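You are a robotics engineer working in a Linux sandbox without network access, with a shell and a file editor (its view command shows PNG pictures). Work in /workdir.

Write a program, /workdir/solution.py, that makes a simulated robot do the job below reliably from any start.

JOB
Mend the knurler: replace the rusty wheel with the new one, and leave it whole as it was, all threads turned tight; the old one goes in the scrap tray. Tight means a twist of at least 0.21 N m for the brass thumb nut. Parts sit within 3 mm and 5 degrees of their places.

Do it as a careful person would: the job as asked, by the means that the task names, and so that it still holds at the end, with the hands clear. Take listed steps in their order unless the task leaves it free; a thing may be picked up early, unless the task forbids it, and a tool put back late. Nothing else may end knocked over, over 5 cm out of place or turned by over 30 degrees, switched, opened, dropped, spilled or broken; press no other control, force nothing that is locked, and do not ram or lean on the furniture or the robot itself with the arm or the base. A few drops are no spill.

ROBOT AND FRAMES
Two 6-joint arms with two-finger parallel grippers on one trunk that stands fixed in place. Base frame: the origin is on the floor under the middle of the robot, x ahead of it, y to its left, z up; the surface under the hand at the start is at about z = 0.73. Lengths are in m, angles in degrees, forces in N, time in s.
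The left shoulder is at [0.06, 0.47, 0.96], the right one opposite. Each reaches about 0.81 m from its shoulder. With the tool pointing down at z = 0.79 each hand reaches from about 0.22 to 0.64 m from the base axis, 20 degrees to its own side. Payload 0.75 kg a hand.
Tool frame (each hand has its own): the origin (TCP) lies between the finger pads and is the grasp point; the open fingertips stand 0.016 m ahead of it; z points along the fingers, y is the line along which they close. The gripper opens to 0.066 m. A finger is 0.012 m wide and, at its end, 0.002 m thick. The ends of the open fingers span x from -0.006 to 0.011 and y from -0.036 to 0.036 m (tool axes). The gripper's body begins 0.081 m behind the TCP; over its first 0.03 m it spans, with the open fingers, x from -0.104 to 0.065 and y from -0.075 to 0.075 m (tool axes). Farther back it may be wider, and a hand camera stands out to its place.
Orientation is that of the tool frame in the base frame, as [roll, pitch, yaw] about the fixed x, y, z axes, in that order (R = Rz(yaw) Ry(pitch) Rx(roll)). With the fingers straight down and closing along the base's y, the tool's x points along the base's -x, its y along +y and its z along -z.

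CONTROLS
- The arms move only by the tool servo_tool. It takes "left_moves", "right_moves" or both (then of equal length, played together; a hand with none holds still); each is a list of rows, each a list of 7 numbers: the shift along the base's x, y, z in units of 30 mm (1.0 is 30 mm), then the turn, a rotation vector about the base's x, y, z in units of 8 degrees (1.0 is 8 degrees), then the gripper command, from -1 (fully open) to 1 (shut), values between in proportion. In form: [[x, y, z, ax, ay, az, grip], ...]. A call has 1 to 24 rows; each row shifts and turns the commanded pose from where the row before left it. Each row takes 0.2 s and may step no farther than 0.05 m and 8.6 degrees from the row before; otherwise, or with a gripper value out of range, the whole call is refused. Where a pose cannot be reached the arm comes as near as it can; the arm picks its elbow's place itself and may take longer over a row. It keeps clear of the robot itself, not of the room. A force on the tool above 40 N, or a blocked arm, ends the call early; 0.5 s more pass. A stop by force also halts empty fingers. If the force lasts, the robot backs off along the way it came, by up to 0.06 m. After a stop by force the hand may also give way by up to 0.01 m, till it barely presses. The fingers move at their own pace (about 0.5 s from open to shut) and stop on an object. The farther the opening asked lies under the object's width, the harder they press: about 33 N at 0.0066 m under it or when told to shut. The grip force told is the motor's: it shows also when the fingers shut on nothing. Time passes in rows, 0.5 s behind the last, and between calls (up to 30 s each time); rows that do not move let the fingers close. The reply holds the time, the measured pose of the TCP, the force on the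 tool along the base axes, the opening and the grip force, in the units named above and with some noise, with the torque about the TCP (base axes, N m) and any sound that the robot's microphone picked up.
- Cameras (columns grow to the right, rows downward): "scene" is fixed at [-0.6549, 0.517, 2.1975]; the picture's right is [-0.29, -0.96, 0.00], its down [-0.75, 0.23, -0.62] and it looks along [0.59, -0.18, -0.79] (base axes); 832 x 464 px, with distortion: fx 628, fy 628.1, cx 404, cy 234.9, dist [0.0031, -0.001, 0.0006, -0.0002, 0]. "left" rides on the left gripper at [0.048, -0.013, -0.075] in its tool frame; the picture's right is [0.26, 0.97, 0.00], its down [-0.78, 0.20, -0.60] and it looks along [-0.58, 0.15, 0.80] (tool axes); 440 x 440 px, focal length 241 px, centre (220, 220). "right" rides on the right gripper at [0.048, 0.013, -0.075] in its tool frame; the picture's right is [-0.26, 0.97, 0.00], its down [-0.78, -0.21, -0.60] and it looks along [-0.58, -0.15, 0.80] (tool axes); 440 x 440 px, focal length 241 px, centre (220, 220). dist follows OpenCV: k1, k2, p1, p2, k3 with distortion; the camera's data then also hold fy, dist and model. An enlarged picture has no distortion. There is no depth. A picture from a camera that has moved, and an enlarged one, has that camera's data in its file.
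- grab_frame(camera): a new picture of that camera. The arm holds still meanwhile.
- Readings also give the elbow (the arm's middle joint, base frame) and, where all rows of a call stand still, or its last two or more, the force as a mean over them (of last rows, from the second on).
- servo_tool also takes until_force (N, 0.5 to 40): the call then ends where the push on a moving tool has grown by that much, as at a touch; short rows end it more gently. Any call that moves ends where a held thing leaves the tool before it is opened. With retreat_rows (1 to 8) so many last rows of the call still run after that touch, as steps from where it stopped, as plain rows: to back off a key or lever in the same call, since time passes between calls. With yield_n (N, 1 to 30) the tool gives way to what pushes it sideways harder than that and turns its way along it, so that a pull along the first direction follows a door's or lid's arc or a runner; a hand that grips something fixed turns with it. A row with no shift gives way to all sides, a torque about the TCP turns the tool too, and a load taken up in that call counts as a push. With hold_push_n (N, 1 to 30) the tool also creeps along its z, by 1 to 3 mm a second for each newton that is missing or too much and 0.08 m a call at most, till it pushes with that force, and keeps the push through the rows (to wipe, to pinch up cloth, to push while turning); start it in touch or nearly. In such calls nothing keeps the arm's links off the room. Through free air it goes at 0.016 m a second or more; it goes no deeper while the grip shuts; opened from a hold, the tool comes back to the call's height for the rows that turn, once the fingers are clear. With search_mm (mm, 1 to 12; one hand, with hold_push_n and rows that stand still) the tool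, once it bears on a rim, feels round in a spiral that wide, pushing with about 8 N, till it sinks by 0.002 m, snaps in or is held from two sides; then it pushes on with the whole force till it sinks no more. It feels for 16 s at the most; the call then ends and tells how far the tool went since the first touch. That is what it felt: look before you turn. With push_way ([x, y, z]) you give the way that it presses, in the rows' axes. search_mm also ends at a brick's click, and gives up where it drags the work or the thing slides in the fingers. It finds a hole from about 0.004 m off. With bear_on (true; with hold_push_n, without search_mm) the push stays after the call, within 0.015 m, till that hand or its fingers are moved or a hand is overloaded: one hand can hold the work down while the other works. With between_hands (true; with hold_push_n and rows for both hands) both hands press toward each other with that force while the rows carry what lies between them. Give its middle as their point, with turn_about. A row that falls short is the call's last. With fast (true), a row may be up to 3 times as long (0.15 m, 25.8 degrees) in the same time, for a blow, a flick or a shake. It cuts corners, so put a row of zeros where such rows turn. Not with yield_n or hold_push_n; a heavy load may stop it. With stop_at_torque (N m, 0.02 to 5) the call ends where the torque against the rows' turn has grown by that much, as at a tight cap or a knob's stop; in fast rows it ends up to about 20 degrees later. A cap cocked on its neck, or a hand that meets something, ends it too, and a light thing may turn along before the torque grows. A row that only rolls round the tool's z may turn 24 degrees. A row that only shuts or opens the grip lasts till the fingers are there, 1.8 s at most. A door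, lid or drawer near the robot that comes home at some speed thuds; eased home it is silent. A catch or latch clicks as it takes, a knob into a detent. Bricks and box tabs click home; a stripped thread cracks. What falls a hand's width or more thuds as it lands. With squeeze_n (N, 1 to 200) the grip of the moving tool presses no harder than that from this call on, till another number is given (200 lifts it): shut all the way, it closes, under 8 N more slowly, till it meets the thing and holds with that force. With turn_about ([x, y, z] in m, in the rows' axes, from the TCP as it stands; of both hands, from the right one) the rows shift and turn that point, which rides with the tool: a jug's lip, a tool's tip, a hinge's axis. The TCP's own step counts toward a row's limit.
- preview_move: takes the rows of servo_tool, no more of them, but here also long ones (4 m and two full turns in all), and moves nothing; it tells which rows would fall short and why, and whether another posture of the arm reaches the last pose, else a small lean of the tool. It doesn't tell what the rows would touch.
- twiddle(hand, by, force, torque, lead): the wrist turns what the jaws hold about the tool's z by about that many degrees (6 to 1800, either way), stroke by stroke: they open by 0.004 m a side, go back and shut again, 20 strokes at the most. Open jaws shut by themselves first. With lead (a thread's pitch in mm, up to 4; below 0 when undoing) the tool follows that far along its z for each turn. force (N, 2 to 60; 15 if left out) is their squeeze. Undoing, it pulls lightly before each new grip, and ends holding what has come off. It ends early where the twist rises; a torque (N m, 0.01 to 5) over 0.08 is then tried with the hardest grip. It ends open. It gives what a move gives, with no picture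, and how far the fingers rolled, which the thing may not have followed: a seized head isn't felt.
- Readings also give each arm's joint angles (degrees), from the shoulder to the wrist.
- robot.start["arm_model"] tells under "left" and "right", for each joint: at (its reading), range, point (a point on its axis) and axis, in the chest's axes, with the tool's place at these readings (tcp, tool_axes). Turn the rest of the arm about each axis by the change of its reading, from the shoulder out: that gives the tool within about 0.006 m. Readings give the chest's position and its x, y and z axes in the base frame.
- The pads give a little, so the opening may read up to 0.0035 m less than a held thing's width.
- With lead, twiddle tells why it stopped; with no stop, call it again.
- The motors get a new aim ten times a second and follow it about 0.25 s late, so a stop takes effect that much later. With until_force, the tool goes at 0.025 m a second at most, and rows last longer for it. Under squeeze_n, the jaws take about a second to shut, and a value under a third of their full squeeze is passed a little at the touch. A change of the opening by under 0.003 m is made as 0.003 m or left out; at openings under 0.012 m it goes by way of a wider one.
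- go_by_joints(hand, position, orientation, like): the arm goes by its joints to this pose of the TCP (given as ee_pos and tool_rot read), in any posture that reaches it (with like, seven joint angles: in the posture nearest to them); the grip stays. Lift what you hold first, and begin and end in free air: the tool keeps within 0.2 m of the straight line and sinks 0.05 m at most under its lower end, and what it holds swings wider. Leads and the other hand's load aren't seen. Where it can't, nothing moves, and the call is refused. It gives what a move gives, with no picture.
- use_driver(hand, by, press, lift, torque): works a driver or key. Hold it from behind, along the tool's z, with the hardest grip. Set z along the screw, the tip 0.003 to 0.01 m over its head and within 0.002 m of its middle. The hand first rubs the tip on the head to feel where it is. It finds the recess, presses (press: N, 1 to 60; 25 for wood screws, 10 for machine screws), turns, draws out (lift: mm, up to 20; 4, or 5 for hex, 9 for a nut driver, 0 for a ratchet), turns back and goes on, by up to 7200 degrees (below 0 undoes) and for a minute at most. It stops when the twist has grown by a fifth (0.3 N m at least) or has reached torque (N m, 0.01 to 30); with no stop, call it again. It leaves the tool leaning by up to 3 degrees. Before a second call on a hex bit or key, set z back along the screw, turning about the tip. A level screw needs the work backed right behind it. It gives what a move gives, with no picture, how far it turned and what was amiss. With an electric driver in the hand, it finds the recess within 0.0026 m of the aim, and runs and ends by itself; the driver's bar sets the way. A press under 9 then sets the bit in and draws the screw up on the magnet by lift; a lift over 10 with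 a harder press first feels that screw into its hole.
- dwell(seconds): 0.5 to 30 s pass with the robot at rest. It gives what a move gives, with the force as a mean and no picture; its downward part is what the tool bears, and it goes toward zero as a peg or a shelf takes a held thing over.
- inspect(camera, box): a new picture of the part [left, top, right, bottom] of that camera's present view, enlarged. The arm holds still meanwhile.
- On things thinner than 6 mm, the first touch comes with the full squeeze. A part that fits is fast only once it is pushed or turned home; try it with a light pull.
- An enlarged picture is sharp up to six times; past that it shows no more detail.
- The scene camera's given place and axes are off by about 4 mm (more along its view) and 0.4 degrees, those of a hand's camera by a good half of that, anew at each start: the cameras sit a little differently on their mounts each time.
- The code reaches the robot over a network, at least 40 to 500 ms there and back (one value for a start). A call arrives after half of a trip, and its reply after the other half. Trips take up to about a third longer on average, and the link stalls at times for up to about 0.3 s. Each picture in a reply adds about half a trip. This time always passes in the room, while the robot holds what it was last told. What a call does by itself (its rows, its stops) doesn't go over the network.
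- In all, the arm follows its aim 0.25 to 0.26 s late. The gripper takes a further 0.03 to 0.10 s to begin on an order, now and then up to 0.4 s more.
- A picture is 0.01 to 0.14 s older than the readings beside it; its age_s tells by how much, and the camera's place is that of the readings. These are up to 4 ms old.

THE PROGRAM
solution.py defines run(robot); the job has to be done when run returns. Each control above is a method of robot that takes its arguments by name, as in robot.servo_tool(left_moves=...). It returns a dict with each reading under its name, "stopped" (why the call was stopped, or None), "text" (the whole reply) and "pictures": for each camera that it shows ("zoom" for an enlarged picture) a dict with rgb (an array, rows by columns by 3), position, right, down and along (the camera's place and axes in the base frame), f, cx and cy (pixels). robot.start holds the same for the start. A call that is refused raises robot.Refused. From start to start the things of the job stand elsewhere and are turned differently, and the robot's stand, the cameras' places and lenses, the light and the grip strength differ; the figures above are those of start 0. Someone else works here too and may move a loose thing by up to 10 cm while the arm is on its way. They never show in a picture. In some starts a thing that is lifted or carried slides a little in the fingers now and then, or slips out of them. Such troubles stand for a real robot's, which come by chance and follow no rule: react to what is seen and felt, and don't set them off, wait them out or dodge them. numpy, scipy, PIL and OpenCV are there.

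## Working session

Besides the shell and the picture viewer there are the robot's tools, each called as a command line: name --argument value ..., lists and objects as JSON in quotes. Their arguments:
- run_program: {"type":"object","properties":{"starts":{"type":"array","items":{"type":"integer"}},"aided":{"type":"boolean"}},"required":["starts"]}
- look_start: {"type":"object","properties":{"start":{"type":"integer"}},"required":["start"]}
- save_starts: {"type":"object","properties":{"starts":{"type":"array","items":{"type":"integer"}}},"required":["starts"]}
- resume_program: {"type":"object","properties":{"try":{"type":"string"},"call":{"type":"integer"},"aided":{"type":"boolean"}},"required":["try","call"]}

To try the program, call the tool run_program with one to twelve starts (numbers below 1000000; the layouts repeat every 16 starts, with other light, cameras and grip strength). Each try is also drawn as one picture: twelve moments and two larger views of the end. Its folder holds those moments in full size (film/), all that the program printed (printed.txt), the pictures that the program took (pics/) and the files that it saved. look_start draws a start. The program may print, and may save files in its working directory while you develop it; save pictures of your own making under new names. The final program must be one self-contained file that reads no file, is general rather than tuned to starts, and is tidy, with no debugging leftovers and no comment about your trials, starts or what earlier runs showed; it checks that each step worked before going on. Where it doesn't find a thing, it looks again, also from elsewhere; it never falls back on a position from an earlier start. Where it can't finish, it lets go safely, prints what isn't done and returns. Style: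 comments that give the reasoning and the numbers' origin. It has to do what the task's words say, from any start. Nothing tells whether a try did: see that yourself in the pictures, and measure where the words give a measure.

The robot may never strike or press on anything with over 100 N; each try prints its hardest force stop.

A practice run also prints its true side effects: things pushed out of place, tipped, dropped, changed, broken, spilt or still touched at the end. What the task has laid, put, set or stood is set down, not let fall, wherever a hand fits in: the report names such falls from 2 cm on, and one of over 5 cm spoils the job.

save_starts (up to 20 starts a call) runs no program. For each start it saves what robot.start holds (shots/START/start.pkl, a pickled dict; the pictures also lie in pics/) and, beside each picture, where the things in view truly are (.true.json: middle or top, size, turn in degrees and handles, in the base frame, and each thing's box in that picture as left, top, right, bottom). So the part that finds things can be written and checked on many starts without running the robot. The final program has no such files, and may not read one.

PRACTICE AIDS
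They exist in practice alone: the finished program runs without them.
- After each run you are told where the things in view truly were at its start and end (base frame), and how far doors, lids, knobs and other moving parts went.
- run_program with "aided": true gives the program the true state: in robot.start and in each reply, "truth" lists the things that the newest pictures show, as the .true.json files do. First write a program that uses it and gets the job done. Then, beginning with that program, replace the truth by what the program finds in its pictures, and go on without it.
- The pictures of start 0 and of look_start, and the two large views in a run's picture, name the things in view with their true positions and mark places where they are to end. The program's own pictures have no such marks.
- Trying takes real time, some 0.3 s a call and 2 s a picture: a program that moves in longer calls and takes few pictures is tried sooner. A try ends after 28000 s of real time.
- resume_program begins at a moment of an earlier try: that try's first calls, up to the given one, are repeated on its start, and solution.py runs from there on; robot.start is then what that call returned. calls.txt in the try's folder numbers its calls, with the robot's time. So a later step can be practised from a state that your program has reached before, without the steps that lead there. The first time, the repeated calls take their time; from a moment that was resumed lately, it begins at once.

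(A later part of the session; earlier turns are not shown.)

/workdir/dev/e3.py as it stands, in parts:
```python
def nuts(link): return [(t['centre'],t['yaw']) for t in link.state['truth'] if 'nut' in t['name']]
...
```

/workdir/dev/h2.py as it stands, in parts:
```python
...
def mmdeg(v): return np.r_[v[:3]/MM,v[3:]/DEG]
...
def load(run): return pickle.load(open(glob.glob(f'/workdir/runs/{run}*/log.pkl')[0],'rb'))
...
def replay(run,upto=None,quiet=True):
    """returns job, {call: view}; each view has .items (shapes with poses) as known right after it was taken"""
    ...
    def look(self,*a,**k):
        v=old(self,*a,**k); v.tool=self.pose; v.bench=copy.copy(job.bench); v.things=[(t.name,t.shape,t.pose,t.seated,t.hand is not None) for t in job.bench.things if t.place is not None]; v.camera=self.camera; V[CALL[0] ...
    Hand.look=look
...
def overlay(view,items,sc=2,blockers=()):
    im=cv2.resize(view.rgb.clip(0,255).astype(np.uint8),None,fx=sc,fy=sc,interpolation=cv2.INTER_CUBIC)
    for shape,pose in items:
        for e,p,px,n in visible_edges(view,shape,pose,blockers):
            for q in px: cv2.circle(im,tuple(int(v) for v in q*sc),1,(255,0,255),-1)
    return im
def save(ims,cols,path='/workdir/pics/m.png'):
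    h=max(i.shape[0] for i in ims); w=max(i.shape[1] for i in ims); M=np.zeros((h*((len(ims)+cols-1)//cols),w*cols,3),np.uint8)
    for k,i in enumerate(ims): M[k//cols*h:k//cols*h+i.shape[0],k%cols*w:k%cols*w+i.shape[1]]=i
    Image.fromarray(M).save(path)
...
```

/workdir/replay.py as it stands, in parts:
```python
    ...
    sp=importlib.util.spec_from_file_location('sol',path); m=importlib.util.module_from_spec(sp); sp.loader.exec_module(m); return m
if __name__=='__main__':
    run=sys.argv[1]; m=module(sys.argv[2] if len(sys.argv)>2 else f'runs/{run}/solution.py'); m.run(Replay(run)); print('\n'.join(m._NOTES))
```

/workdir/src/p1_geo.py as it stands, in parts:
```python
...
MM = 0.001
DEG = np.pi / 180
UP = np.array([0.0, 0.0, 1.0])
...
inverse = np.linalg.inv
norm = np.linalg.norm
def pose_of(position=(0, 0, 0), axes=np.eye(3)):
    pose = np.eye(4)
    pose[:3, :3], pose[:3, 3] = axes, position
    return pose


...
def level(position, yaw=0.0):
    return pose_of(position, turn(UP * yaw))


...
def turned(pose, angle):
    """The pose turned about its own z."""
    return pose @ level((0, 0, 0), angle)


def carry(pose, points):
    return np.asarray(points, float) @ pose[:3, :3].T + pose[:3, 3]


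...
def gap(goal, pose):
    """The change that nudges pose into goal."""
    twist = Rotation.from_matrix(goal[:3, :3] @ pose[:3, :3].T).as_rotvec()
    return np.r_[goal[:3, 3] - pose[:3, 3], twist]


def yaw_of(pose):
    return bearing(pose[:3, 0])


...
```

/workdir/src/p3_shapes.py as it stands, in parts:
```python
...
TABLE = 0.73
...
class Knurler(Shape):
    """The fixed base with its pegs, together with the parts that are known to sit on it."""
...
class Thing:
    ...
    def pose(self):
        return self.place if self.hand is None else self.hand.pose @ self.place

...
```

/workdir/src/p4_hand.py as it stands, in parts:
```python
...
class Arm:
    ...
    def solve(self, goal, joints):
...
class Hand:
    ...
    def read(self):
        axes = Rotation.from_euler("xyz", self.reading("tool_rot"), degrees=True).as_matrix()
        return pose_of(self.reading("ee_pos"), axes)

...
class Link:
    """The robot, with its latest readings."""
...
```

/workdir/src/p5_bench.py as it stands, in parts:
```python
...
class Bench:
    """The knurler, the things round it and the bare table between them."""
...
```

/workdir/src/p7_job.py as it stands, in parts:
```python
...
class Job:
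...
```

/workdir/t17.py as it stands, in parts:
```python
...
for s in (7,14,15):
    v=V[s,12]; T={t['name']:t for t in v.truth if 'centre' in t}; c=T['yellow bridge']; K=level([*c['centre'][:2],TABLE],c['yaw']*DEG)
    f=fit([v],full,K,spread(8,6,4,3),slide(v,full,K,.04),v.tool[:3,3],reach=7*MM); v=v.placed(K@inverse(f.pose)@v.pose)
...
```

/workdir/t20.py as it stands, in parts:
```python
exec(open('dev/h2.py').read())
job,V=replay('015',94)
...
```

```bash
cd /workdir && cat > nv.sh <<'E'
#!/bin/bash
# nv.sh run [from to] [exclude]
sed 's/  */ /g; s/ sig \[.*\]$//; s/\[ /[/g' runs/$1*/notes.txt | awk -v a=${2:-0} -v b=${3:-99999} '{n=substr($1,2)+0; if(n>=a&&n<=b)print}' | grep -v "${4:-^$}" | cut -c1-160
E
chmod +x nv.sh; ./nv.sh 016_start26 0 125
```

```text
[5] calibrate left 0.8851 [-0.94 1.97 1.36 -0.09 0.05 0.18]
[6] fix left True True 0.7268 423 err [-14.74 1.02 -1.42 -0.45 -3.02 0.88]
[6] anchor [474.81 105.29] -84.88 [array([0. , -0. , -1.42, -0.48, -3.02, 0. ])]
[8] fix left True True 0.665 405 err [-8.9 7.01 -3.16 0.18 -3.44 -0.24]
[9] check the new wheel 0.1481 16 [-8.52 -1.24 -0.42 -0. -0.04 0. ]
[10] check the new wheel 0.09259 10 [-8.86 2.6 -0.42 -0.02 -0.03 0. ]
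[11] check the new wheel 0.2099 17 [-21.12 6.55 -1.24 0.03 -0.17 0. ]
[12] check the scrap tray 0.6027 44 [6.53 -13.28 0.62 0.08 -0.06 3.46]
[16] calibrate right 0.9847 [-3.18 -0.7 0.22 -0.07 0.04 0.1 ]
[17] fix right True True 0.8757 493 err [12.64 7.06 1.87 -1.26 0.72 4.04]
[18] check the new wheel 1 96 [-2.27 0.49 0.75 -0.02 0.1 0. ]
[18] anchor [473.5 93.42] -89.14 [array([-1.81, 0.02, -3.16, 0.05, -3.45, -4.49]), array([-1.81, 0.02, -3.16, 0.05, -3.45, -4.49]), array([3.13, 3.72, 1.87, -1.
[18] found the new wheel [358.36 43.02 730.75] -4.251
[18] found the scrap tray [512.5 -52.45 730.62] -72.8
[21] fix left False True 0.8491 242 err [-4.71 -1.13 -2.55 0.06 -3.43 -5.11]
[27] regrip [3.24 2.24 -0.35 -0.68 -0.36 3.01] [0.94 -0.96 -1.25 -0.01 -0.43 0.41]
[29] stroke 0.0283 162.1 -0.09633
[31] regrip [0.14 -2.36 -1.14 0.09 -0.37 0.91] [0.64 -0.86 -1.54 0.51 -0.62 1.21]
[33] stroke 0.0283 160.4 -0.07759
[35] regrip [-1.56 0.54 -2.33 0.93 -0.11 0.53] [-0.66 0.54 -0.63 0.82 -0.4 0.82]
[37] stroke 0.029 161.1 -0.1134
[39] regrip [-0.76 0.44 2.98 0.79 -0.4 1.32] [0.24 -0.26 1.08 0.52 -0.94 1. ]
[41] stroke 0.0283 160.6 -0.119
[46] regrip [-1.76 0.84 -2.51 0.96 -0.33 0.62] [-0.06 -0.86 0.79 0.59 -0.62 0.01]
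[48] stroke 0.0288 161.8 -0.1142
[50] regrip [-2.06 1.24 -2.5 1.13 -0.17 0.43] [-0.06 0.94 -1.4 1.09 -0.49 1.02]
[52] stroke 0.029 160.9 -0.05966
[53] regrip [0.74 -0.76 0.85 0.64 -0.85 1.09] [0.74 -0.76 0.85 0.64 -0.85 1.09]
[55] pull 7.4 [4.2, -3.8, -3.6] 0.0283
[55] leg a thumb nut left 0.04046 lean 1.234 True take None put [-146.92 -21.29 0. ] -30
[59] held a thumb nut 0.8966 52 [-2.02 -0.05 0.24 0.02 1.18 0. ]
[61] down a thumb nut [-1.28 0.36 -0.67 0.2 0.32 -0.01] [-3.4, 2.6, 8.8]
[65] fix left False True 0.9374 434 err [-4.63 -1.16 -1.62 -0.02 -3.88 -4.9 ]
[69] regrip [0.88 -1.56 0.65 -0.78 -0.15 2.91] [-0.22 -0.36 1.05 -0.3 0.04 1.42]
[71] stroke 0.0283 61.4 -0.1237
[73] regrip [0.88 -0.86 4.47 -0.61 -0.18 1.82] [-0.42 0.14 -0.63 -0.04 0.17 1.12]
[75] stroke 0.0284 61.95 -0.1206
[77] regrip [-3.42 2.04 -6.42 0.44 0.85 1.9 ] [0.68 -0.86 2.08 -0.38 -0.15 1.63]
[78] SETBACK the fingers missed a thumb nut
[82] fix left True True 0.7328 362 err [-2.53 -7.72 -0.77 0.07 -2.86 -4.74]
[83] check a thumb nut 0.3333 10 [3.46 -1.36 0.23 0.04 -0. 0. ]
[84] check a thumb nut 0.08333 6 [-3.7 1.19 -0.34 -0. -0.01 -0. ]
[85] check a thumb nut 0.1724 10 [-17.25 0.94 -1.62 -0.03 -0.01 0. ]
[86] check a thumb nut 0.4 12 [2.53 -0.26 0.22 0.06 -0.02 -0. ]
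[87] check a thumb nut 0.09722 7 [-19.12 2.53 -1.35 0. 0.01 0. ]
[88] check a thumb nut 0.3333 24 [-3.28 10.03 0.87 0. -0.09 -0.31]
[89] check a thumb nut 1 72 [0.98 -0.72 -0.58 0.01 0.26 3.17]
[91] fix left False True 0.7021 271 err [-4.77 -7.8 -0.62 0.33 -3.11 -5.12]
[97] regrip [1.92 -2.42 1.65 -1. -0.21 2.59] [0.22 -0.22 -0.55 0.24 0.29 -0.1 ]
[99] SETBACK the left hand was stopped: stopped in row 6 (left hand): the held thing left the tool; the commanded pose is now the measured one
[103] fix left True True 0.7599 383 err [-3.53 -7.72 -2.72 0.1 -3.4 -4.23]
[104] check a thumb nut 0.4 10 [3.56 -1.46 0.21 0.01 0.03 0. ]
[105] check a thumb nut 0.3194 23 [-17.97 -17.18 -1.62 -0.05 -0.19 0. ]
[106] check a thumb nut 0.08333 6 [-1.3 -0.34 -0.1 0. 0. 0. ]
[107] check a thumb nut 0.5 11 [2.45 -0.23 0.21 -0. 0.03 -0. ]
[108] check a thumb nut 0.1389 10 [3.55 15.04 0.3 -0.02 0.01 -0. ]
[109] check a thumb nut 0.125 9 [-21.18 -1.1 -1.89 0.03 0.01 -0. ]
[110] check a thumb nut 1 72 [1.19 -1.42 -0.9 0.05 0.17 -0.27]
[112] fix left False True 0.6588 278 err [-4.4 -7.3 -1.94 0.33 -3.63 -4.95]
[118] regrip [2.95 -8.12 2.57 -2.57 -1.38 1.12] [0.65 0.18 1.57 -0.77 -0.45 0.27]
[120] SETBACK the left hand was stopped: stopped in row 6 (left hand): the held thing left the tool; the commanded pose is now the measured one
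[124] fix left True True 0.756 381 err [-3.68 -7.92 -3.19 0.1 -3.37 -4.13]
[125] check a thumb nut 0.4 10 [3.41 -0.59 0.2 -0. 0.03 0. ]
```

```bash
cd /workdir && ./nv.sh 016_start16 0 250 "regrip\|stroke"
```

```text
[5] calibrate left 0.8978 [0.11 -0.6 -2.26 -0.07 0.06 0.13]
[6] fix left True True 0.6637 296 err [2.26 15.01 -1.81 -4.68 -0.63 -1.57]
[6] anchor [287.11 264.93] -46.43 [array([0. , 0. , -1.81, -4.67, -0.7 , -0. ])]
[8] fix left True True 0.6526 402 err [1.26 1.77 -2.56 -4.34 0.18 -0.04]
[9] check the new wheel 0.3056 33 [-23.02 -6.33 -3.21 -0.09 -0.17 -3.41]
[10] check the new wheel 0.2222 24 [-3.15 -18.75 -1.45 -0.04 0.3 -0.94]
[11] check the new wheel 0.1481 16 [-4.78 -7.4 -0.46 0.02 -0.02 0. ]
[13] fix left True True 0.633 414 err [1.87 1.68 -3.54 -4.53 -0.02 0.2 ]
[14] check the new wheel 1 108 [-0.44 -0.78 0.04 -0.07 0.13 -0. ]
[15] check the scrap tray 0.7424 147 [0.49 -2.25 -1.54 0.53 0.18 1.93]
[15] anchor [285.75 263.78] -46.21 [array([0.98, 0.67, -3.54, -4.53, -0.03, 0.43]), array([0.98, 0.67, -3.54, -4.53, -0.03, 0.43]), array([0.98, 0.67, -3.54, -4
[15] found the new wheel [244.67 145.91 730.04] 0.2266
[15] found the scrap tray [391.8 93.02 728.46] -51.84
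[17] fix left False True 0.7448 356 err [3.6 -1.04 -0.89 -4. -1.59 1.94]
[43] pull 9.7 [-0.8, 0.6, -5.2] 0.0283
[43] leg a thumb nut left 0.03324 lean 0.2065 True take None put [123.92 94.89 0. ] -30
[47] held a thumb nut 0.4364 24 [0.41 -0.2 -1.99 -0.1 -2.09 -0.01]
[49] down a thumb nut [0.72 -0.56 2.65 0.11 -0.18 0.09] [-3.7, 1.7, 9.8]
[53] fix left False True 0.8333 275 err [2.99 -2.04 -1.51 -3.92 -1.81 1.85]
[80] pull 10.5 [0.9, -1.6, -3.8] 0.0285
[80] leg a thumb nut left 0.03774 lean 0.9181 True take None put [-131.18 117.8 0. ] -15
[84] held a thumb nut 0.9167 55 [-0.7 -0.02 0.22 -0.05 0.22 0. ]
[86] down a thumb nut [-2.81 0.66 -0.92 -0. 0.47 -0.02] [-3.2, -3.3, 14.4]
[88] leg the bridge left 5.92 lean 0 True take -46.21 put [-67.1 97.94 0. ] -16.21
[90] fix left False True 0.8067 459 err [4.08 -1.14 -1.9 -3.83 -1.86 2.16]
[94] grip the bridge left 0.0316 [0.25 -0.67 -0.97 -0.15 -0.43 0.21] 33.1
[95] lifted 0.0316 [-0.29 -0.13 -2.1 -0.03 -0.31 -0.91] [-1.0, 0.9, -4.7]
[98] held the bridge 0.8374 170 [-2.46 -0.03 -0.91 -0.11 -0.5 0.59]
[100] down the bridge [-0.72 0.58 -0.99 -0.05 0.32 -0.07] [-7.1, 2.6, 17.2]
[102] leg the rusty wheel left 0.493 lean 0 True take -45 put [196.66 -41.62 2.46] -45
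[104] fix left False True 0.7047 253 err [3.92 -1.13 -1.59 -3.78 -1.79 2.15]
[110] grip the rusty wheel left 0.0476 [-1.13 -0.22 1.22 0.08 -0.13 -0.2 ] 32.9
[111] lifted 0.0476 [-0.07 1.01 0.89 0.07 0.45 -0.02] [-0.2, -0.1, -7.1]
[113] check the scrap tray 0.6142 78 [3.17 3.31 0.87 0.07 -0.02 0.66]
[114] held the rusty wheel 0.625 60 [-1.41 0.21 0.19 -0.15 -1.67 0.01]
[116] down the rusty wheel [1.17 -0.66 3.07 -0.21 -0.12 0.51] [-6.2, 6.4, 8.9]
[118] leg the new wheel left 0.3334 lean 0 True take 0 put [0. 0. 28.] -45
[121] check the new wheel 1 108 [4.64 -1.81 1.3 -0.03 -0.49 0.05]
[127] grip the new wheel left 0.0471 [-0.17 -0.75 0.36 0.75 0.07 -0.1 ] 32.9
[128] lifted 0.0471 [0.19 -2.57 2.49 -1.24 -0.46 -0.26] [0.5, 0.7, -6.1]
[130] fix left False True 0.7456 170 err [3.5 -0.95 -1.1 -3.89 -1.86 2.11]
[131] held the new wheel 0.9375 90 [0.76 0.05 0.7 0.25 -0.69 0.01]
[139] lined True [0.08 -0.18 2.68 -0.37 0.22 0.04]
[140] peck [0.53 0.59 8.51 0.15 -0.27 0.17] [0.9, -1.9, -0.1]
[141] sink [-0.47 -0.92 13.81 0. 0.4 -0.37] [0.7, -1.5, -0.3]
[142] sink [-0.47 -1.17 0.5 -0.14 0.4 -0.37] [-0.4, -1.1, 6.7]
[146] fix left False True 0.7003 243 err [3.55 -1.43 -1.35 -3.83 -1.76 2.1 ]
[147] check the new wheel 1 99 [0.27 0. 0.2 0.1 0.09 0. ]
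[147] leg the bridge left 5.919 lean 0 True take -16.27 put [0. 0. 51.] -46.21
[150] check the bridge 0.9383 228 [-1.66 0.12 -0.02 0.09 1.19 0.07]
[153] grip the bridge left 0.0316 [-1.14 -0.18 -0.62 -0.16 -0.31 0.31] 32.5
[154] lifted 0.0316 [3.34 -0.62 -1.55 0.15 -0.35 -0.01] [-0.8, -0.1, -4.9]
[156] fix left False True 0.7417 112 err [1.83 -1.42 -2.02 -3.98 -1.39 2.11]
[157] held the bridge 0.9198 195 [-1.47 -0.02 0.32 0.23 0.69 0.18]
[161] lined True [0.03 0.05 2.08 0.08 0.08 -0.32]
[162] peck [-1.12 0.44 1.03 0.21 0.19 0.3 ] [-3.5, 3.0, 23.6]
[165] fix left False True 0.6622 98 err [1.49 -1.47 -1.94 -3.99 -1.39 2.03]
[166] held the bridge 0.8578 181 [0.05 -0.04 -0.03 0.19 0.36 -0. ]
[169] lined True [-0.07 0.56 3.19 0.39 0.14 0.02]
[170] peck [0.35 -0.84 0.91 -0.32 -0.06 0.08] [-3.1, 3.7, 21.1]
[173] fix left False True 0.6596 93 err [1.4 -1.77 -1.74 -3.96 -1.4 1.96]
[174] held the bridge 0.8558 184 [-0.02 -0.02 -0.07 0.12 -0.22 0.01]
[181] lined True [-0.37 -0.42 1.85 -0.47 -0.54 0.26]
[182] peck [0.02 0.68 0.87 0.33 0.7 -0.06] [-4.6, 3.4, 23.5]
[185] fix left False True 0.7034 102 err [1.7 -1.6 -1.74 -3.98 -1.37 1.99]
[186] held the bridge 0.8632 183 [0.07 -0.01 -0.05 0.03 0.65 -0.08]
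[189] lined True [-0.14 -0.26 2.89 0.04 -0.01 -0.22]
[190] peck [-0.05 0.44 0.92 0.24 0.29 0.31] [-3.0, 3.8, 25.1]
[193] fix left False True 0.5849 62 err [1.76 -1.66 -1.75 -3.92 -1.38 1.99]
[194] held the bridge 0.9349 201 [0.06 0. -0.03 0.01 0.45 -0.05]
[197] lined True [-0.1 -0.11 2.51 0.42 0.46 -0.08]
[198] peck [-2.2 0.52 1.2 -0.05 0.19 0.26] [-6.7, 3.6, 28.5]
[201] fix left False True 0.626 77 err [1.55 -1.52 -1.49 -3.98 -1.4 1.97]
[202] held the bridge 0.8962 190 [0.13 0. -0.34 0.05 0.29 0.01]
[212] lined False [-0.97 0.21 2.1 -0.11 0.48 -0. ]
[213] peck [-0.32 0.68 1.2 0.4 -0.21 -0.01] [-7.9, 5.9, 28.6]
[214] SETBACK the bridge did not find its pegs
[215] leg the bridge left 7.619 lean 2.027 True take None put [0. 0. 51.] -46.21
[217] fix left False True 0.6667 84 err [1.72 -1.22 -1.38 -4. -1.35 2. ]
[218] held the bridge 0.8744 188 [0.09 0. -0.36 -0.1 -0.1 -0.16]
[223] lined True [0.3 -0.48 3.16 -0. -0.36 -0.28]
[224] peck [-0.61 1.14 0.45 0.16 0.74 -0.34] [-4.2, 4.5, 28.3]
[227] fix left False True 0.6471 77 err [1.39 -1.22 -1.35 -4.12 -1.31 1.94]
[228] held the bridge 0.8826 188 [0.06 0. 0. -0.01 0.6 0.02]
[231] lined True [0.42 0.38 1.58 0.18 0.11 -0.05]
[232] peck [-0.76 -0.24 0.62 -0.03 0.03 0.04] [-2.8, 3.3, 25.0]
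[235] fix left False True 0.6454 91 err [1.9 -1.09 -0.83 -4.12 -1.23 2.04]
[236] held the bridge 0.9252 198 [0.07 0.01 -0.1 -0.02 0.2 0.05]
[241] lined True [-0.48 -0.11 2.4 -0.02 0.11 0.01]
[242] peck [-2.16 2.4 0.4 0.67 0.37 -0.03] [-5.7, 4.4, 27.7]
[245] fix left False True 0.6741 91 err [1.42 -1.62 -1.13 -4.04 -1.28 1.89]
[246] held the bridge 0.8925 191 [0.12 -0. -0.29 0.04 0.54 0.07]
```

```bash
cd /workdir && cat > t21.py <<'E'
exec(open('dev/h2.py').read())
run=sys.argv[1]; calls=[int(c) for c in sys.argv[4:]]
job,V=replay(run,max(calls)+1)
ims=[]
for c in calls:
    v=V[c]; b=v.bench
    kn=Knurler([(s,carry(inverse(b.frame),p[:3,3])) for n,s,p,se,h in v.things if se])
    loose=[(s,p) for n,s,p,se,h in v.things if not se]
    ims.append(overlay(v,[(kn,b.frame)]+loose,float(sys.argv[3]),loose))
save(ims,int(sys.argv[2]))
E
python3 t21.py 016_start16 2 1.8 156 157 165 166; python3 - <<'E'
exec(open('dev/h2.py').read())
st,log=load('016_start16')
for i in (156,157,165,166,173,174):
    r=log[i-1][2]
    print(i,r['left_ee_pos'],r['left_tool_rot'])
    for t in r['truth']:
        if 'bridge' in t['name']: print('   ',{k:v for k,v in t.items()})
E
```

```text
replay ended: End('end') 167Traceback (most recent call last):
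  File "<stdin>", line 5, in <module>
KeyError: 'left_ee_pos'
```

View /workdir/pics/m.png

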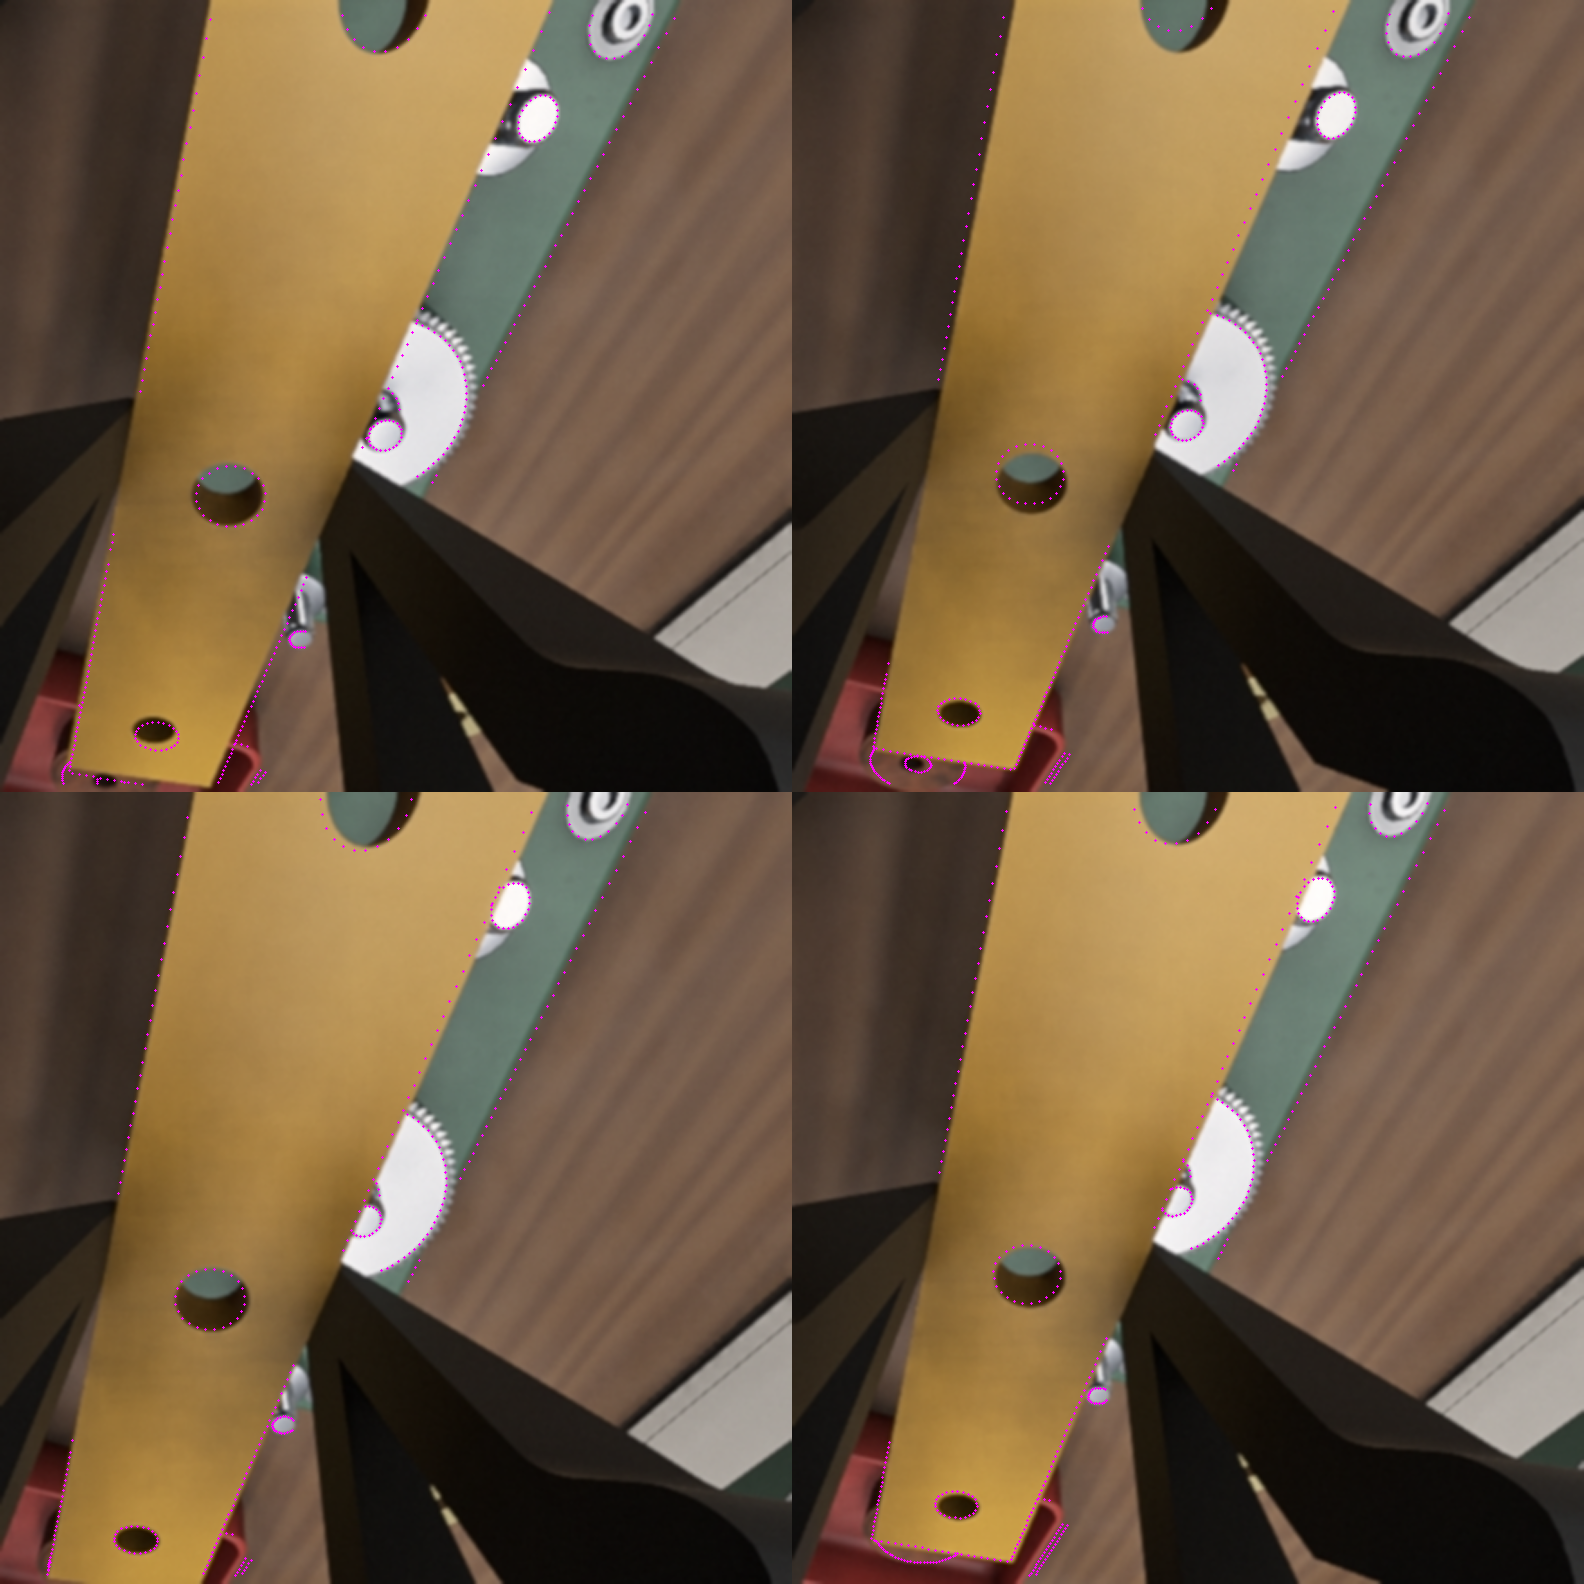

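```bash
cd /workdir && cat > t22.py <<'E'
exec(open('dev/h2.py').read())
run,name,a,b=sys.argv[1],sys.argv[2],int(sys.argv[3]),int(sys.argv[4])
st,log=load(run)
oc=Link.call; J=[None]
def call(self,c,**k):
    r=oc(self,c,**k); job=J[0]
    if a<=CALL[0]<=b and job.bench.frame is not None:
        th=getattr(job.bench,name) if not name.startswith('nut') else job.bench.nuts[int(name[3])]
        key={'bridge':'bridge','new':'new wheel','old':'rusty'}.get(name,'thumb nut')
        K=inverse(job.bench.frame); est=K@th.pose@pose_of(UP*th.shape.height/2)
        T=[t for t in r.get('truth',[]) if key in t['name'] and 'centre' in t]
        s=''
        for t in T:
            p=inverse(KT)@level(t['centre'],t['yaw']*DEG)
            if norm(p[:3,3]-est[:3,3])<0.04: s+=' true %s %.1f'%(p[:3,3]/MM,yaw_of(p)/DEG)+str({k:v for k,v in t.items() if k not in('name','centre','yaw','box','size','handles')})
        print(CALL[0],c[:5],'est',est[:3,3]/MM,Rotation.from_matrix(est[:3,:3]).as_euler('xyz',degrees=True),s)
    return r
Link.call=call
for n,k,r in [(0,0,st)]+log:
    T=[t for t in r.get('truth',[]) if t['name']=='yellow bridge']
    if T: KT=level([*T[0]['centre'][:2],TABLE],T[0]['yaw']*DEG); print(T[0]); break
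oi=Job.__init__
def init(self,robot): oi(self,robot); J[0]=self
Job.__init__=init
replay(run,b)
E
python3 t22.py 016_start16 bridge 150 183
```

```text
{'name': 'yellow bridge', 'centre': [0.277, 0.256, 0.786], 'size': [0.15, 0.032, 0.01], 'yaw': -45.0, 'tilt': 0, 'foot_top_z': [0.781, 0.791]}
150 inspe est [-68.02  97.82   5.  ] [ 0.    0.   29.93]  true [-67.88 106.07   5.  ] 31.0{'tilt': 0, 'foot_top_z': [0.73, 0.74]}
151 servo est [-69.18  96.77   4.98] [-0.25  1.17 30.  ]  true [-67.88 106.07   5.  ] 31.0{'tilt': 0, 'foot_top_z': [0.73, 0.74]}
152 servo est [-69.18  96.77   4.98] [-0.25  1.17 30.  ]  true [-67.88 106.07   5.  ] 31.0{'tilt': 0, 'foot_top_z': [0.73, 0.74]}
153 servo est [-69.18  96.77   4.98] [-0.25  1.17 30.  ]  true [-67.88 106.07   5.  ] 30.0{'tilt': 0, 'foot_top_z': [0.73, 0.74]}
154 servo est [-71.08  95.2  109.18] [-0.24 -0.02 30.02]  true [-67.18 102.53 109.  ] 30.0{'tilt': 1, 'foot_top_z': [0.834, 0.845]}
155 servo est [ -0.96 -35.09 102.7 ] [-0.12  0.29  0.05]  true [ -1.41 -35.36 102.  ] 0.0{'tilt': 2, 'foot_top_z': [0.825, 0.839]}
156 inspe est [ -0.96 -35.09 102.7 ] [-0.12  0.29  0.05]  true [ -0.71 -36.06 102.  ] 0.0{'tilt': 2, 'foot_top_z': [0.825, 0.839]}
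157 inspe est [ -2.19 -36.4  102.03] [-0.49  0.43  0.04]  true [ -0.71 -36.06 102.  ] 0.0{'tilt': 2, 'foot_top_z': [0.825, 0.839]}
158 servo est [  0.96   1.05 110.17] [ 0.27 -0.17  0.09]  true [  1.41   2.83 111.  ] 0.0{'tilt': 1, 'foot_top_z': [0.835, 0.847]}
159 servo est [-1.55 -0.46 82.78] [-0.23  0.12 -0.02]  true [-0.71  2.12 84.  ] 0.0{'tilt': 1, 'foot_top_z': [0.808, 0.819]}
160 servo est [-0.06 -0.77 75.28] [-0.22  0.12 -0.12]  true [ 0.71  2.12 76.  ] 0.0{'tilt': 1, 'foot_top_z': [0.801, 0.811]}
161 servo est [-0.    0.05 74.58] [-0.01  0.11 -0.32]  true [ 0.    2.83 75.  ] 0.0{'tilt': 1, 'foot_top_z': [0.8, 0.811]}
162 servo est [ 1.06  0.5  71.47] [-0.01 -0.28 -0.3 ]  true [ 1.41  2.83 72.  ] 0.0{'tilt': 1, 'foot_top_z': [0.797, 0.807]}
163 servo est [  2.44   0.76 102.87] [ 0.14 -0.46  0.5 ]  true [  2.83   2.83 104.  ] 0.0{'tilt': 1, 'foot_top_z': [0.828, 0.839]}
164 servo est [ -0.91 -35.32 107.77] [ 0.01 -0.09 -0.61]  true [ -0.71 -34.65 108.  ] -1.0{'tilt': 1, 'foot_top_z': [0.833, 0.844]}
165 inspe est [ -0.91 -35.32 107.77] [ 0.01 -0.09 -0.61]  true [ -1.41 -35.36 109.  ] -1.0{'tilt': 1, 'foot_top_z': [0.833, 0.844]}
166 inspe est [ -1.1  -35.6  107.86] [ 0.01 -0.1  -0.68]  true [ -0.71 -34.65 109.  ] -1.0{'tilt': 1, 'foot_top_z': [0.833, 0.845]}
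167 servo est [  0.46  -0.8  106.98] [-0.16 -0.    0.52]  true [  1.41   1.41 108.  ] 1.0{'tilt': 1, 'foot_top_z': [0.832, 0.843]}
168 servo est [-0.14  0.47 80.99] [0.17 0.38 0.02]  true [ 0.71  3.54 82.  ] 0.0{'tilt': 1, 'foot_top_z': [0.806, 0.817]}
169 servo est [-0.42  0.32 75.69] [0.17 0.38 0.02]  true [ 0.    2.83 76.  ] 0.0{'tilt': 0, 'foot_top_z': [0.801, 0.812]}
170 servo est [-0.82  0.31 71.59] [ 0.18  0.28 -0.08]  true [ 0.    2.83 72.  ] 0.0{'tilt': 0, 'foot_top_z': [0.797, 0.807]}
171 servo est [  2.27   0.7  101.78] [ 0.07 -0.02  0.13]  true [  2.83   2.83 103.  ] 0.0{'tilt': 1, 'foot_top_z': [0.827, 0.838]}
172 servo est [  0.76 -35.5  108.29] [ 0.21  0.06 -0.57]  true [  0.71 -34.65 109.  ] -1.0{'tilt': 1, 'foot_top_z': [0.834, 0.844]}
173 inspe est [  0.76 -35.5  108.29] [ 0.21  0.06 -0.57]  true [  0.71 -34.65 109.  ] -1.0{'tilt': 1, 'foot_top_z': [0.834, 0.844]}
174 inspe est [  0.91 -35.76 108.48] [ 0.24  0.08 -0.64]  true [  0.71 -34.65 109.  ] -1.0{'tilt': 1, 'foot_top_z': [0.834, 0.844]}
175 servo est [  1.88   1.22 107.26] [-0.25  0.29  0.43]  true [  2.12   3.54 108.  ] 1.0{'tilt': 1, 'foot_top_z': [0.832, 0.843]}
176 servo est [ 0.08 -0.57 83.46] [-0.2  -0.03 -0.26]  true [ 0.71  2.12 84.  ] 0.0{'tilt': 1, 'foot_top_z': [0.808, 0.819]}
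177 servo est [ 1.2  -0.77 75.66] [ 0.02  0.06 -0.56]  true [ 2.12  2.12 76.  ] 0.0{'tilt': 0, 'foot_top_z': [0.801, 0.811]}
178 servo est [ 0.47 -0.12 73.76] [ 0.2  -0.23 -0.25]  true [ 1.41  2.83 74.  ] 0.0{'tilt': 0, 'foot_top_z': [0.799, 0.81]}
179 servo est [ 0.3   0.55 77.35] [ 0.37 -0.52  0.16]  true [ 0.71  3.54 78.  ] 0.0{'tilt': 1, 'foot_top_z': [0.802, 0.814]}
180 servo est [ 1.55  0.5  74.65] [ 0.38 -0.72  0.06]  true [ 2.12  3.54 75.  ] 0.0{'tilt': 1, 'foot_top_z': [0.799, 0.811]}
181 servo est [ 1.29 -0.56 74.35] [ 0.07 -0.72  0.26]  true [ 2.12  2.12 75.  ] 0.0{'tilt': 1, 'foot_top_z': [0.799, 0.811]}
182 servo est [ 1.72 -0.51 71.65] [ 0.28 -0.72  0.06]  true [ 2.12  2.12 72.  ] 0.0{'tilt': 0, 'foot_top_z': [0.797, 0.807]}
183 servo est [  1.21   0.16 100.85] [ 0.47 -0.72  0.26]  true [  2.12   2.12 102.  ] 0.0{'tilt': 0, 'foot_top_z': [0.826, 0.837]}
replay ended: End('end') 183
```

```bash
cd /workdir && cat > t23.py <<'E'
exec(open('dev/h2.py').read())
from scipy.optimize import least_squares
def gather(run):
    st,log=load(run); D=[]
    for n,k,r in [(0,0,st)]+log:
        T=[t for t in r.get('truth',[]) if t['name']=='yellow bridge']
        if T: KT=level([*T[0]['centre'][:2],TABLE],T[0]['yaw']*DEG); break
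    of=Bench.fix
    def fix(self,view,rough=False):
        g=of(self,view,rough)
        if g:
            h=view.hand; K=self.frame
            if abs(gap(K,KT)[5])>1.5: K=turned(K,np.pi)
            D.append(dict(call=CALL[0],side=h.side,q=h.joints,read=view.read,true=KT@inverse(K)@view.pose@inverse(h.camera),arm=h.arm,rough=rough))
        return g
    Bench.fix=fix
    try: replay(run)
    finally: Bench.fix=of
    return D
if __name__=='__main__':
  for run in sys.argv[1:]:
    D=gather(run); pickle.dump([{k:v for k,v in d.items() if k!='arm'} for d in D],open(f'dev/fix_{run}.pkl','wb'))
    for d in D: print(d['call'],d['side'][0],'q',np.round(d['q']/DEG),'z %.0f'%(d['read'][2,3]/MM),'err',mmdeg(gap(d['true'],d['read'])),'dq',(d['arm'].solve(d['true'],d['q'])-d['q'])/DEG)
E
python3 t23.py 016_start16 016_start26 | cut -c1-190 | awk 'NR<22 || NR>45'
```

```text
Trying again: the bridge did not find its pegs
Trying again: the bridge did not find its pegs
Trying again: the bridge did not find its pegs
Trying again: the bridge did not find its pegs
Trying again: the left hand was stopped: stopped in row 3 (left hand): the force on the tool passed its limit at 42 N (the readings are from after the stop); the commanded pose is now the me
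Trying again: the left hand was stopped: stopped in row 2 (left hand): the force on the tool passed its limit at 62 N (the readings are from after the stop); the commanded pose is now the me
replay ended: Trouble('too much went wrong with the bridge') 511
6 l q [51. 26. 58. -0. 97. 51.] z 1034 err [-5.92 -6.93 -1.81 -4.66 -0.76  1.43] dq [ 0.13 -3.1   5.29  2.38 -6.29  1.65]
8 l q [ 57. -29. 121.  -2.  91. 100.] z 1043 err [ -9.96 -10.05  -2.56  -4.35   0.13   1.39] dq [ 1.62 -1.84  1.71  2.43 -3.35  2.98]
13 l q [53. 15. 76. -3. 95. 97.] z 1035 err [-5.25 -6.37 -3.54 -4.53 -0.08  1.63] dq [-0.17 -1.85  3.1   2.8  -4.88  1.51]
17 l q [ 44.  -3. 137.  -4.  49.   5.] z 857 err [-5.94 -9.56 -0.89 -3.98 -1.63  3.14] dq [ 1.04 -1.82  2.4   2.14 -4.56  2.76]
53 l q [ 44.  15. 112.  -2.  56.  -0.] z 854 err [-4.89 -8.94 -1.51 -3.9  -1.85  3.05] dq [ 0.56 -1.77  2.95  2.06 -5.16  2.4 ]
90 l q [ 43.   2. 132.  -2.  51.  -4.] z 849 err [-5.2  -9.36 -1.9  -3.81 -1.9   3.36] dq [ 0.82 -1.59  2.3   2.33 -4.68  2.52]
104 l q [ 43.   2. 132.  -2.  50.  -2.] z 850 err [-5.34 -9.4  -1.59 -3.77 -1.83  3.36] dq [ 0.9  -1.62  2.27  2.25 -4.55  2.65]
130 l q [ 44.   1. 133.  -2.  49.  -1.] z 852 err [-5.72 -9.23 -1.1  -3.87 -1.9   3.31] dq [ 0.93 -1.85  2.53  2.07 -4.69  2.69]
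146 l q [ 44.   2. 131.  -2.  51.  -2.] z 854 err [-5.62 -9.64 -1.35 -3.81 -1.8   3.31] dq [ 0.96 -1.78  2.47  2.13 -4.55  2.84]
156 l q [ 50.   8. 125.  -1.  52.   3.] z 847 err [-6.39 -9.73 -2.02 -3.97 -1.43  3.31] dq [ 0.91 -1.44  2.33  2.1  -4.83  2.75]
165 l q [ 50.   6. 126.  -2.  52.   3.] z 853 err [-6.75 -9.79 -1.94 -3.98 -1.43  3.24] dq [ 1.06 -1.52  2.31  1.92 -4.71  3.1 ]
173 l q [ 51.   6. 125.  -3.  52.   4.] z 853 err [ -6.81 -10.07  -1.74  -3.95  -1.44   3.17] dq [ 1.06 -1.5   2.32  1.94 -4.67  3.06]
185 l q [ 51.   7. 126.  -3.  51.   3.] z 851 err [-6.52 -9.91 -1.74 -3.96 -1.41  3.2 ] dq [ 0.97 -1.47  2.32  2.05 -4.68  2.87]
193 l q [ 50.   6. 126.  -3.  51.   4.] z 853 err [-6.5  -9.91 -1.75 -3.91 -1.42  3.19] dq [ 1.14 -1.42  2.26  1.78 -4.69  3.23]
480 l q [ 49.  -2. 137.  -2.  40.   1.] z 850 err [ -2.77 -15.34  -5.96  -0.58  -2.11   5.4 ] dq [ 4.19  1.59 -0.1  -3.14 -2.36 11.96]
497 l q [ 48.  -6. 140.   2.  40.  -4.] z 858 err [ -4.72 -22.26  -3.93   2.1   -3.31   6.33] dq [ 7.67  2.9  -2.16 -8.44 -0.63 20.  ]
Trying again: the fingers missed a thumb nut
Trying again: the left hand was stopped: stopped in row 6 (left hand): the held thing left the tool; the commanded pose is now the measured one
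Trying again: the left hand was stopped: stopped in row 6 (left hand): the held thing left the tool; the commanded pose is now the measured one
Trying again: the left hand was stopped: stopped in row 6 (left hand): the held thing left the tool; the commanded pose is now the measured one
Trying again: the fingers missed a thumb nut
Trying again: the left hand was stopped: stopped in row 6 (left hand): the held thing left the tool; the commanded pose is now the measured one
replay ended: Trouble('too much went wrong with a thumb nut') 185
6 l q [50. 25. 59.  0. 96. 50.] z 1035 err [  2.25 -10.51  -1.42  -0.61  -3.    -5.11] dq [ 1.44  0.61 -0.84 -1.98 -2.18 -3.8 ]
8 l q [36. 18. 69.  1. 96. 42.] z 1045 err [ 3.44 -7.49 -3.16  0.02 -3.45 -5.35] dq [ 1.47 -0.56  1.38 -2.1  -3.48 -4.01]
17 r q [ 62.  33.  53. -12.  87.  56.] z 1009 err [ 5.06 -2.9   1.87 -1.23  0.78 -1.07] dq [-0.66  2.03 -4.09  0.04  3.45 -0.25]
21 l q [41. 36. 79.  3. 69.  6.] z 843 err [-0.43 -8.7  -2.55  0.03 -3.43 -5.97] dq [ 1.85 -0.43  1.19 -2.7  -3.33 -3.07]
65 l q [45. 48. 55.  2. 74.  4.] z 853 err [-1.61 -9.2  -1.62 -0.05 -3.88 -5.76] dq [ 1.64 -0.77  1.79 -2.45 -3.68 -3.68]
82 l q [ 61.  30.  55. -10.  90.  65.] z 1018 err [  0.02 -14.15  -0.77   0.04  -2.86  -5.6 ] dq [ 1.5   1.23 -1.56 -2.16 -1.68 -3.9 ]
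91 l q [45. 46. 60.  1. 72.  4.] z 848 err [ -1.66 -15.8   -0.62   0.31  -3.11  -5.98] dq [ 2.04  0.79 -1.13 -2.23 -1.72 -3.42]
103 l q [56. 37. 41. -6. 99. 62.] z 1026 err [ -0.95 -14.53  -2.72   0.07  -3.4   -5.09] dq [ 1.92  0.91 -0.77 -2.76 -2.21 -3.49]
112 l q [44. 45. 59.  4. 73.  1.] z 859 err [ -1.28 -15.32  -1.94   0.3   -3.64  -5.81] dq [ 2.12  0.66 -0.71 -2.51 -2.32 -3.36]
124 l q [ 56.  38.  40.  -5. 100.  61.] z 1029 err [ -1.1  -14.74  -3.19   0.07  -3.37  -4.99] dq [ 1.95  1.18 -1.39 -2.77 -1.85 -3.4 ]
133 l q [44. 44. 61.  4. 72.  1.] z 856 err [ -1.34 -15.26  -2.29   0.36  -3.69  -5.76] dq [ 2.16  0.72 -0.9  -2.64 -2.07 -3.1 ]
144 l q [ 56.  38.  38.  -5. 101.  60.] z 1035 err [  0.11 -12.32  -1.92  -0.26  -3.26  -5.04] dq [ 1.58  0.4  -0.22 -2.31 -2.53 -3.78]
153 l q [45. 45. 61.  3. 72.  2.] z 853 err [ -1.22 -11.31  -1.61   0.21  -3.49  -5.76] dq [ 1.8   0.03  0.33 -2.39 -2.59 -3.52]
165 l q [57. 31. 52. -7. 90. 61.] z 1026 err [ -1.   -13.97  -0.74   0.25  -3.48  -5.36] dq [ 1.84  0.75 -0.68 -2.61 -2.23 -3.45]
174 l q [44. 46. 59.  4. 73.  3.] z 852 err [ -1.43 -15.3   -1.5    0.31  -3.43  -5.76] dq [ 2.11  0.82 -1.17 -2.48 -1.81 -3.14]
```

```bash
cd /workdir && sed -i 's/v=old(self,\*a,\*\*k); v.tool/v=old(self,*a,**k); v.tool/' dev/h2.py && python3 t21.py 016_start26 2 1.8 65 91 153 82 | tail -1; python3 - <<'E'
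exec(open('dev/h2.py').read())
st,log=load('016_start26')
for i in list(range(66,80))+list(range(92,101)):
    n,k,r=log[i-1]
    if 'left_ee_pos' in r: print(i,n[:5],r['left_ee_pos'],r['left_tool_rot'],r['left_width'],r['left_wrist_force'],r['left_torque'],[(t['centre'],t['yaw'],t['tilt']) for t in r['truth'] if 'nut' in t['name'] and t['centre'][1]<0.1])
E
```

```text
replay ended: End('end') 154
66 servo [0.4789, 0.0359, 0.8523] [-177.3, 3.6, 138.6] 0.0434 [-9.7, 8.6, 0.3] [0.04, -0.09, 0.09] [([0.477, 0.027, 0.799], -90.0, 0)]
67 servo [0.4774, 0.0379, 0.8162] [-177.5, 2.9, 138.7] 0.0434 [-0.2, -0.8, 1.9] [0.06, 0.06, 0.01] [([0.477, 0.027, 0.799], -90.0, 0)]
68 servo [0.4774, 0.0389, 0.8118] [178.9, 3.4, 75.7] 0.0434 [-1.2, -0.8, 1.5] [0.07, 0.0, 0.07] [([0.477, 0.027, 0.799], -90.0, 0)]
69 servo [0.4785, 0.0377, 0.8114] [178.6, 3.7, 77.2] 0.0434 [3.0, -3.0, 1.2] [0.06, 0.07, -0.1] [([0.477, 0.027, 0.799], -90.0, 0)]
70 servo [0.4801, 0.0375, 0.8113] [178.4, 3.8, 77.3] 0.0286 [0.7, -0.6, 2.6] [0.06, 0.13, -0.06] [([0.477, 0.027, 0.799], -89.0, 0)]
71 servo [0.4774, 0.0359, 0.8102] [-176.0, -0.6, -163.5] 0.0283 [5.4, -7.0, 3.1] [0.48, 0.01, -0.12] [([0.477, 0.027, 0.799], 26.0, 0)]
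72 servo [0.4774, 0.0382, 0.8084] [178.9, 3.5, 76.8] 0.0434 [-5.4, 5.1, 0.1] [-0.05, -0.05, 0.07] [([0.477, 0.027, 0.799], 26.0, 0)]
73 servo [0.4787, 0.0372, 0.8135] [178.4, 3.9, 77.5] 0.0434 [4.8, -4.0, -3.3] [0.03, -0.01, -0.11] [([0.477, 0.027, 0.799], 26.0, 0)]
74 servo [0.4794, 0.0366, 0.814] [178.3, 4.0, 77.8] 0.0286 [-4.1, 3.0, -2.9] [-0.08, 0.14, -0.11] [([0.477, 0.027, 0.799], 27.0, 0)]
75 servo [0.4793, 0.0367, 0.8154] [-175.9, -0.3, -162.9] 0.0284 [0.7, -1.0, 0.0] [0.36, 0.07, -0.12] [([0.477, 0.027, 0.8], 146.0, 0)]
76 servo [0.4817, 0.0353, 0.8197] [177.6, 4.2, 76.7] 0.0436 [8.5, -7.8, -0.6] [0.1, 0.07, 0.05] [([0.477, 0.027, 0.8], 147.0, 0)]
77 servo [0.4776, 0.0382, 0.8112] [178.8, 3.7, 77.0] 0.0436 [-0.3, 0.4, 1.5] [0.0, 0.01, -0.06] [([0.477, 0.027, 0.8], 147.0, 0)]
78 servo [0.4776, 0.0382, 0.8093] [179.3, 4.2, 78.6] 0.0335 [2.5, -3.3, 3.3] [-0.01, 0.5, 0.44] [([0.477, 0.027, 0.8], 147.0, 0)]
79 servo [0.4766, 0.0401, 0.8076] [179.7, 3.7, 78.0] 0.0434 [-7.2, 7.4, 0.6] [-0.08, -0.04, 0.09] [([0.477, 0.027, 0.8], 147.0, 0)]
92 servo [0.4813, 0.04, 0.852] [-177.4, 4.7, 139.2] 0.0434 [-8.8, 8.3, -1.0] [0.0, -0.02, 0.06] [([0.477, 0.027, 0.8], 147.0, 0)]
93 servo [0.4773, 0.0438, 0.8147] [-177.5, 3.9, 138.7] 0.0434 [1.1, -1.5, 1.7] [0.08, 0.02, 0.08] [([0.477, 0.027, 0.8], 147.0, 0)]
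94 servo [0.4765, 0.0464, 0.8098] [178.2, 3.3, 76.2] 0.0434 [-5.8, 5.4, 1.2] [-0.03, 0.03, 0.13] [([0.477, 0.027, 0.8], 147.0, 0)]
95 servo [0.4776, 0.0436, 0.808] [177.6, 4.1, 77.0] 0.0434 [4.6, -4.1, 1.3] [0.11, 0.03, -0.08] [([0.477, 0.027, 0.8], 147.0, 0)]
96 servo [0.4793, 0.0433, 0.8153] [177.3, 4.2, 78.5] 0.0434 [4.2, -4.2, -2.5] [0.07, 0.06, -0.1] [([0.477, 0.027, 0.8], 147.0, 0)]
97 servo [0.4782, 0.0442, 0.812] [177.4, 4.2, 78.9] 0.0434 [1.0, -2.0, 0.6] [0.0, 0.06, -0.06] [([0.477, 0.027, 0.8], 147.0, 0)]
98 servo [0.4823, 0.0465, 0.8124] [177.0, 4.3, 79.4] 0.0257 [-0.4, 1.0, 0.1] [0.02, -0.07, -0.09] [([0.477, 0.027, 0.8], 159.0, 0)]
99 servo [0.4591, 0.0316, 0.8109] [-175.6, -1.0, -162.4] 0.0 [-4.8, 5.3, 0.7] [-0.04, -0.06, 0.02] [([0.477, 0.027, 0.8], -106.0, 0)]
100 servo [0.4594, 0.0313, 0.8106] [-175.5, -0.9, -162.4] 0.043 [-1.6, 1.2, -1.3] [0.0, -0.09, -0.02] [([0.477, 0.027, 0.8], -106.0, 0)]
```

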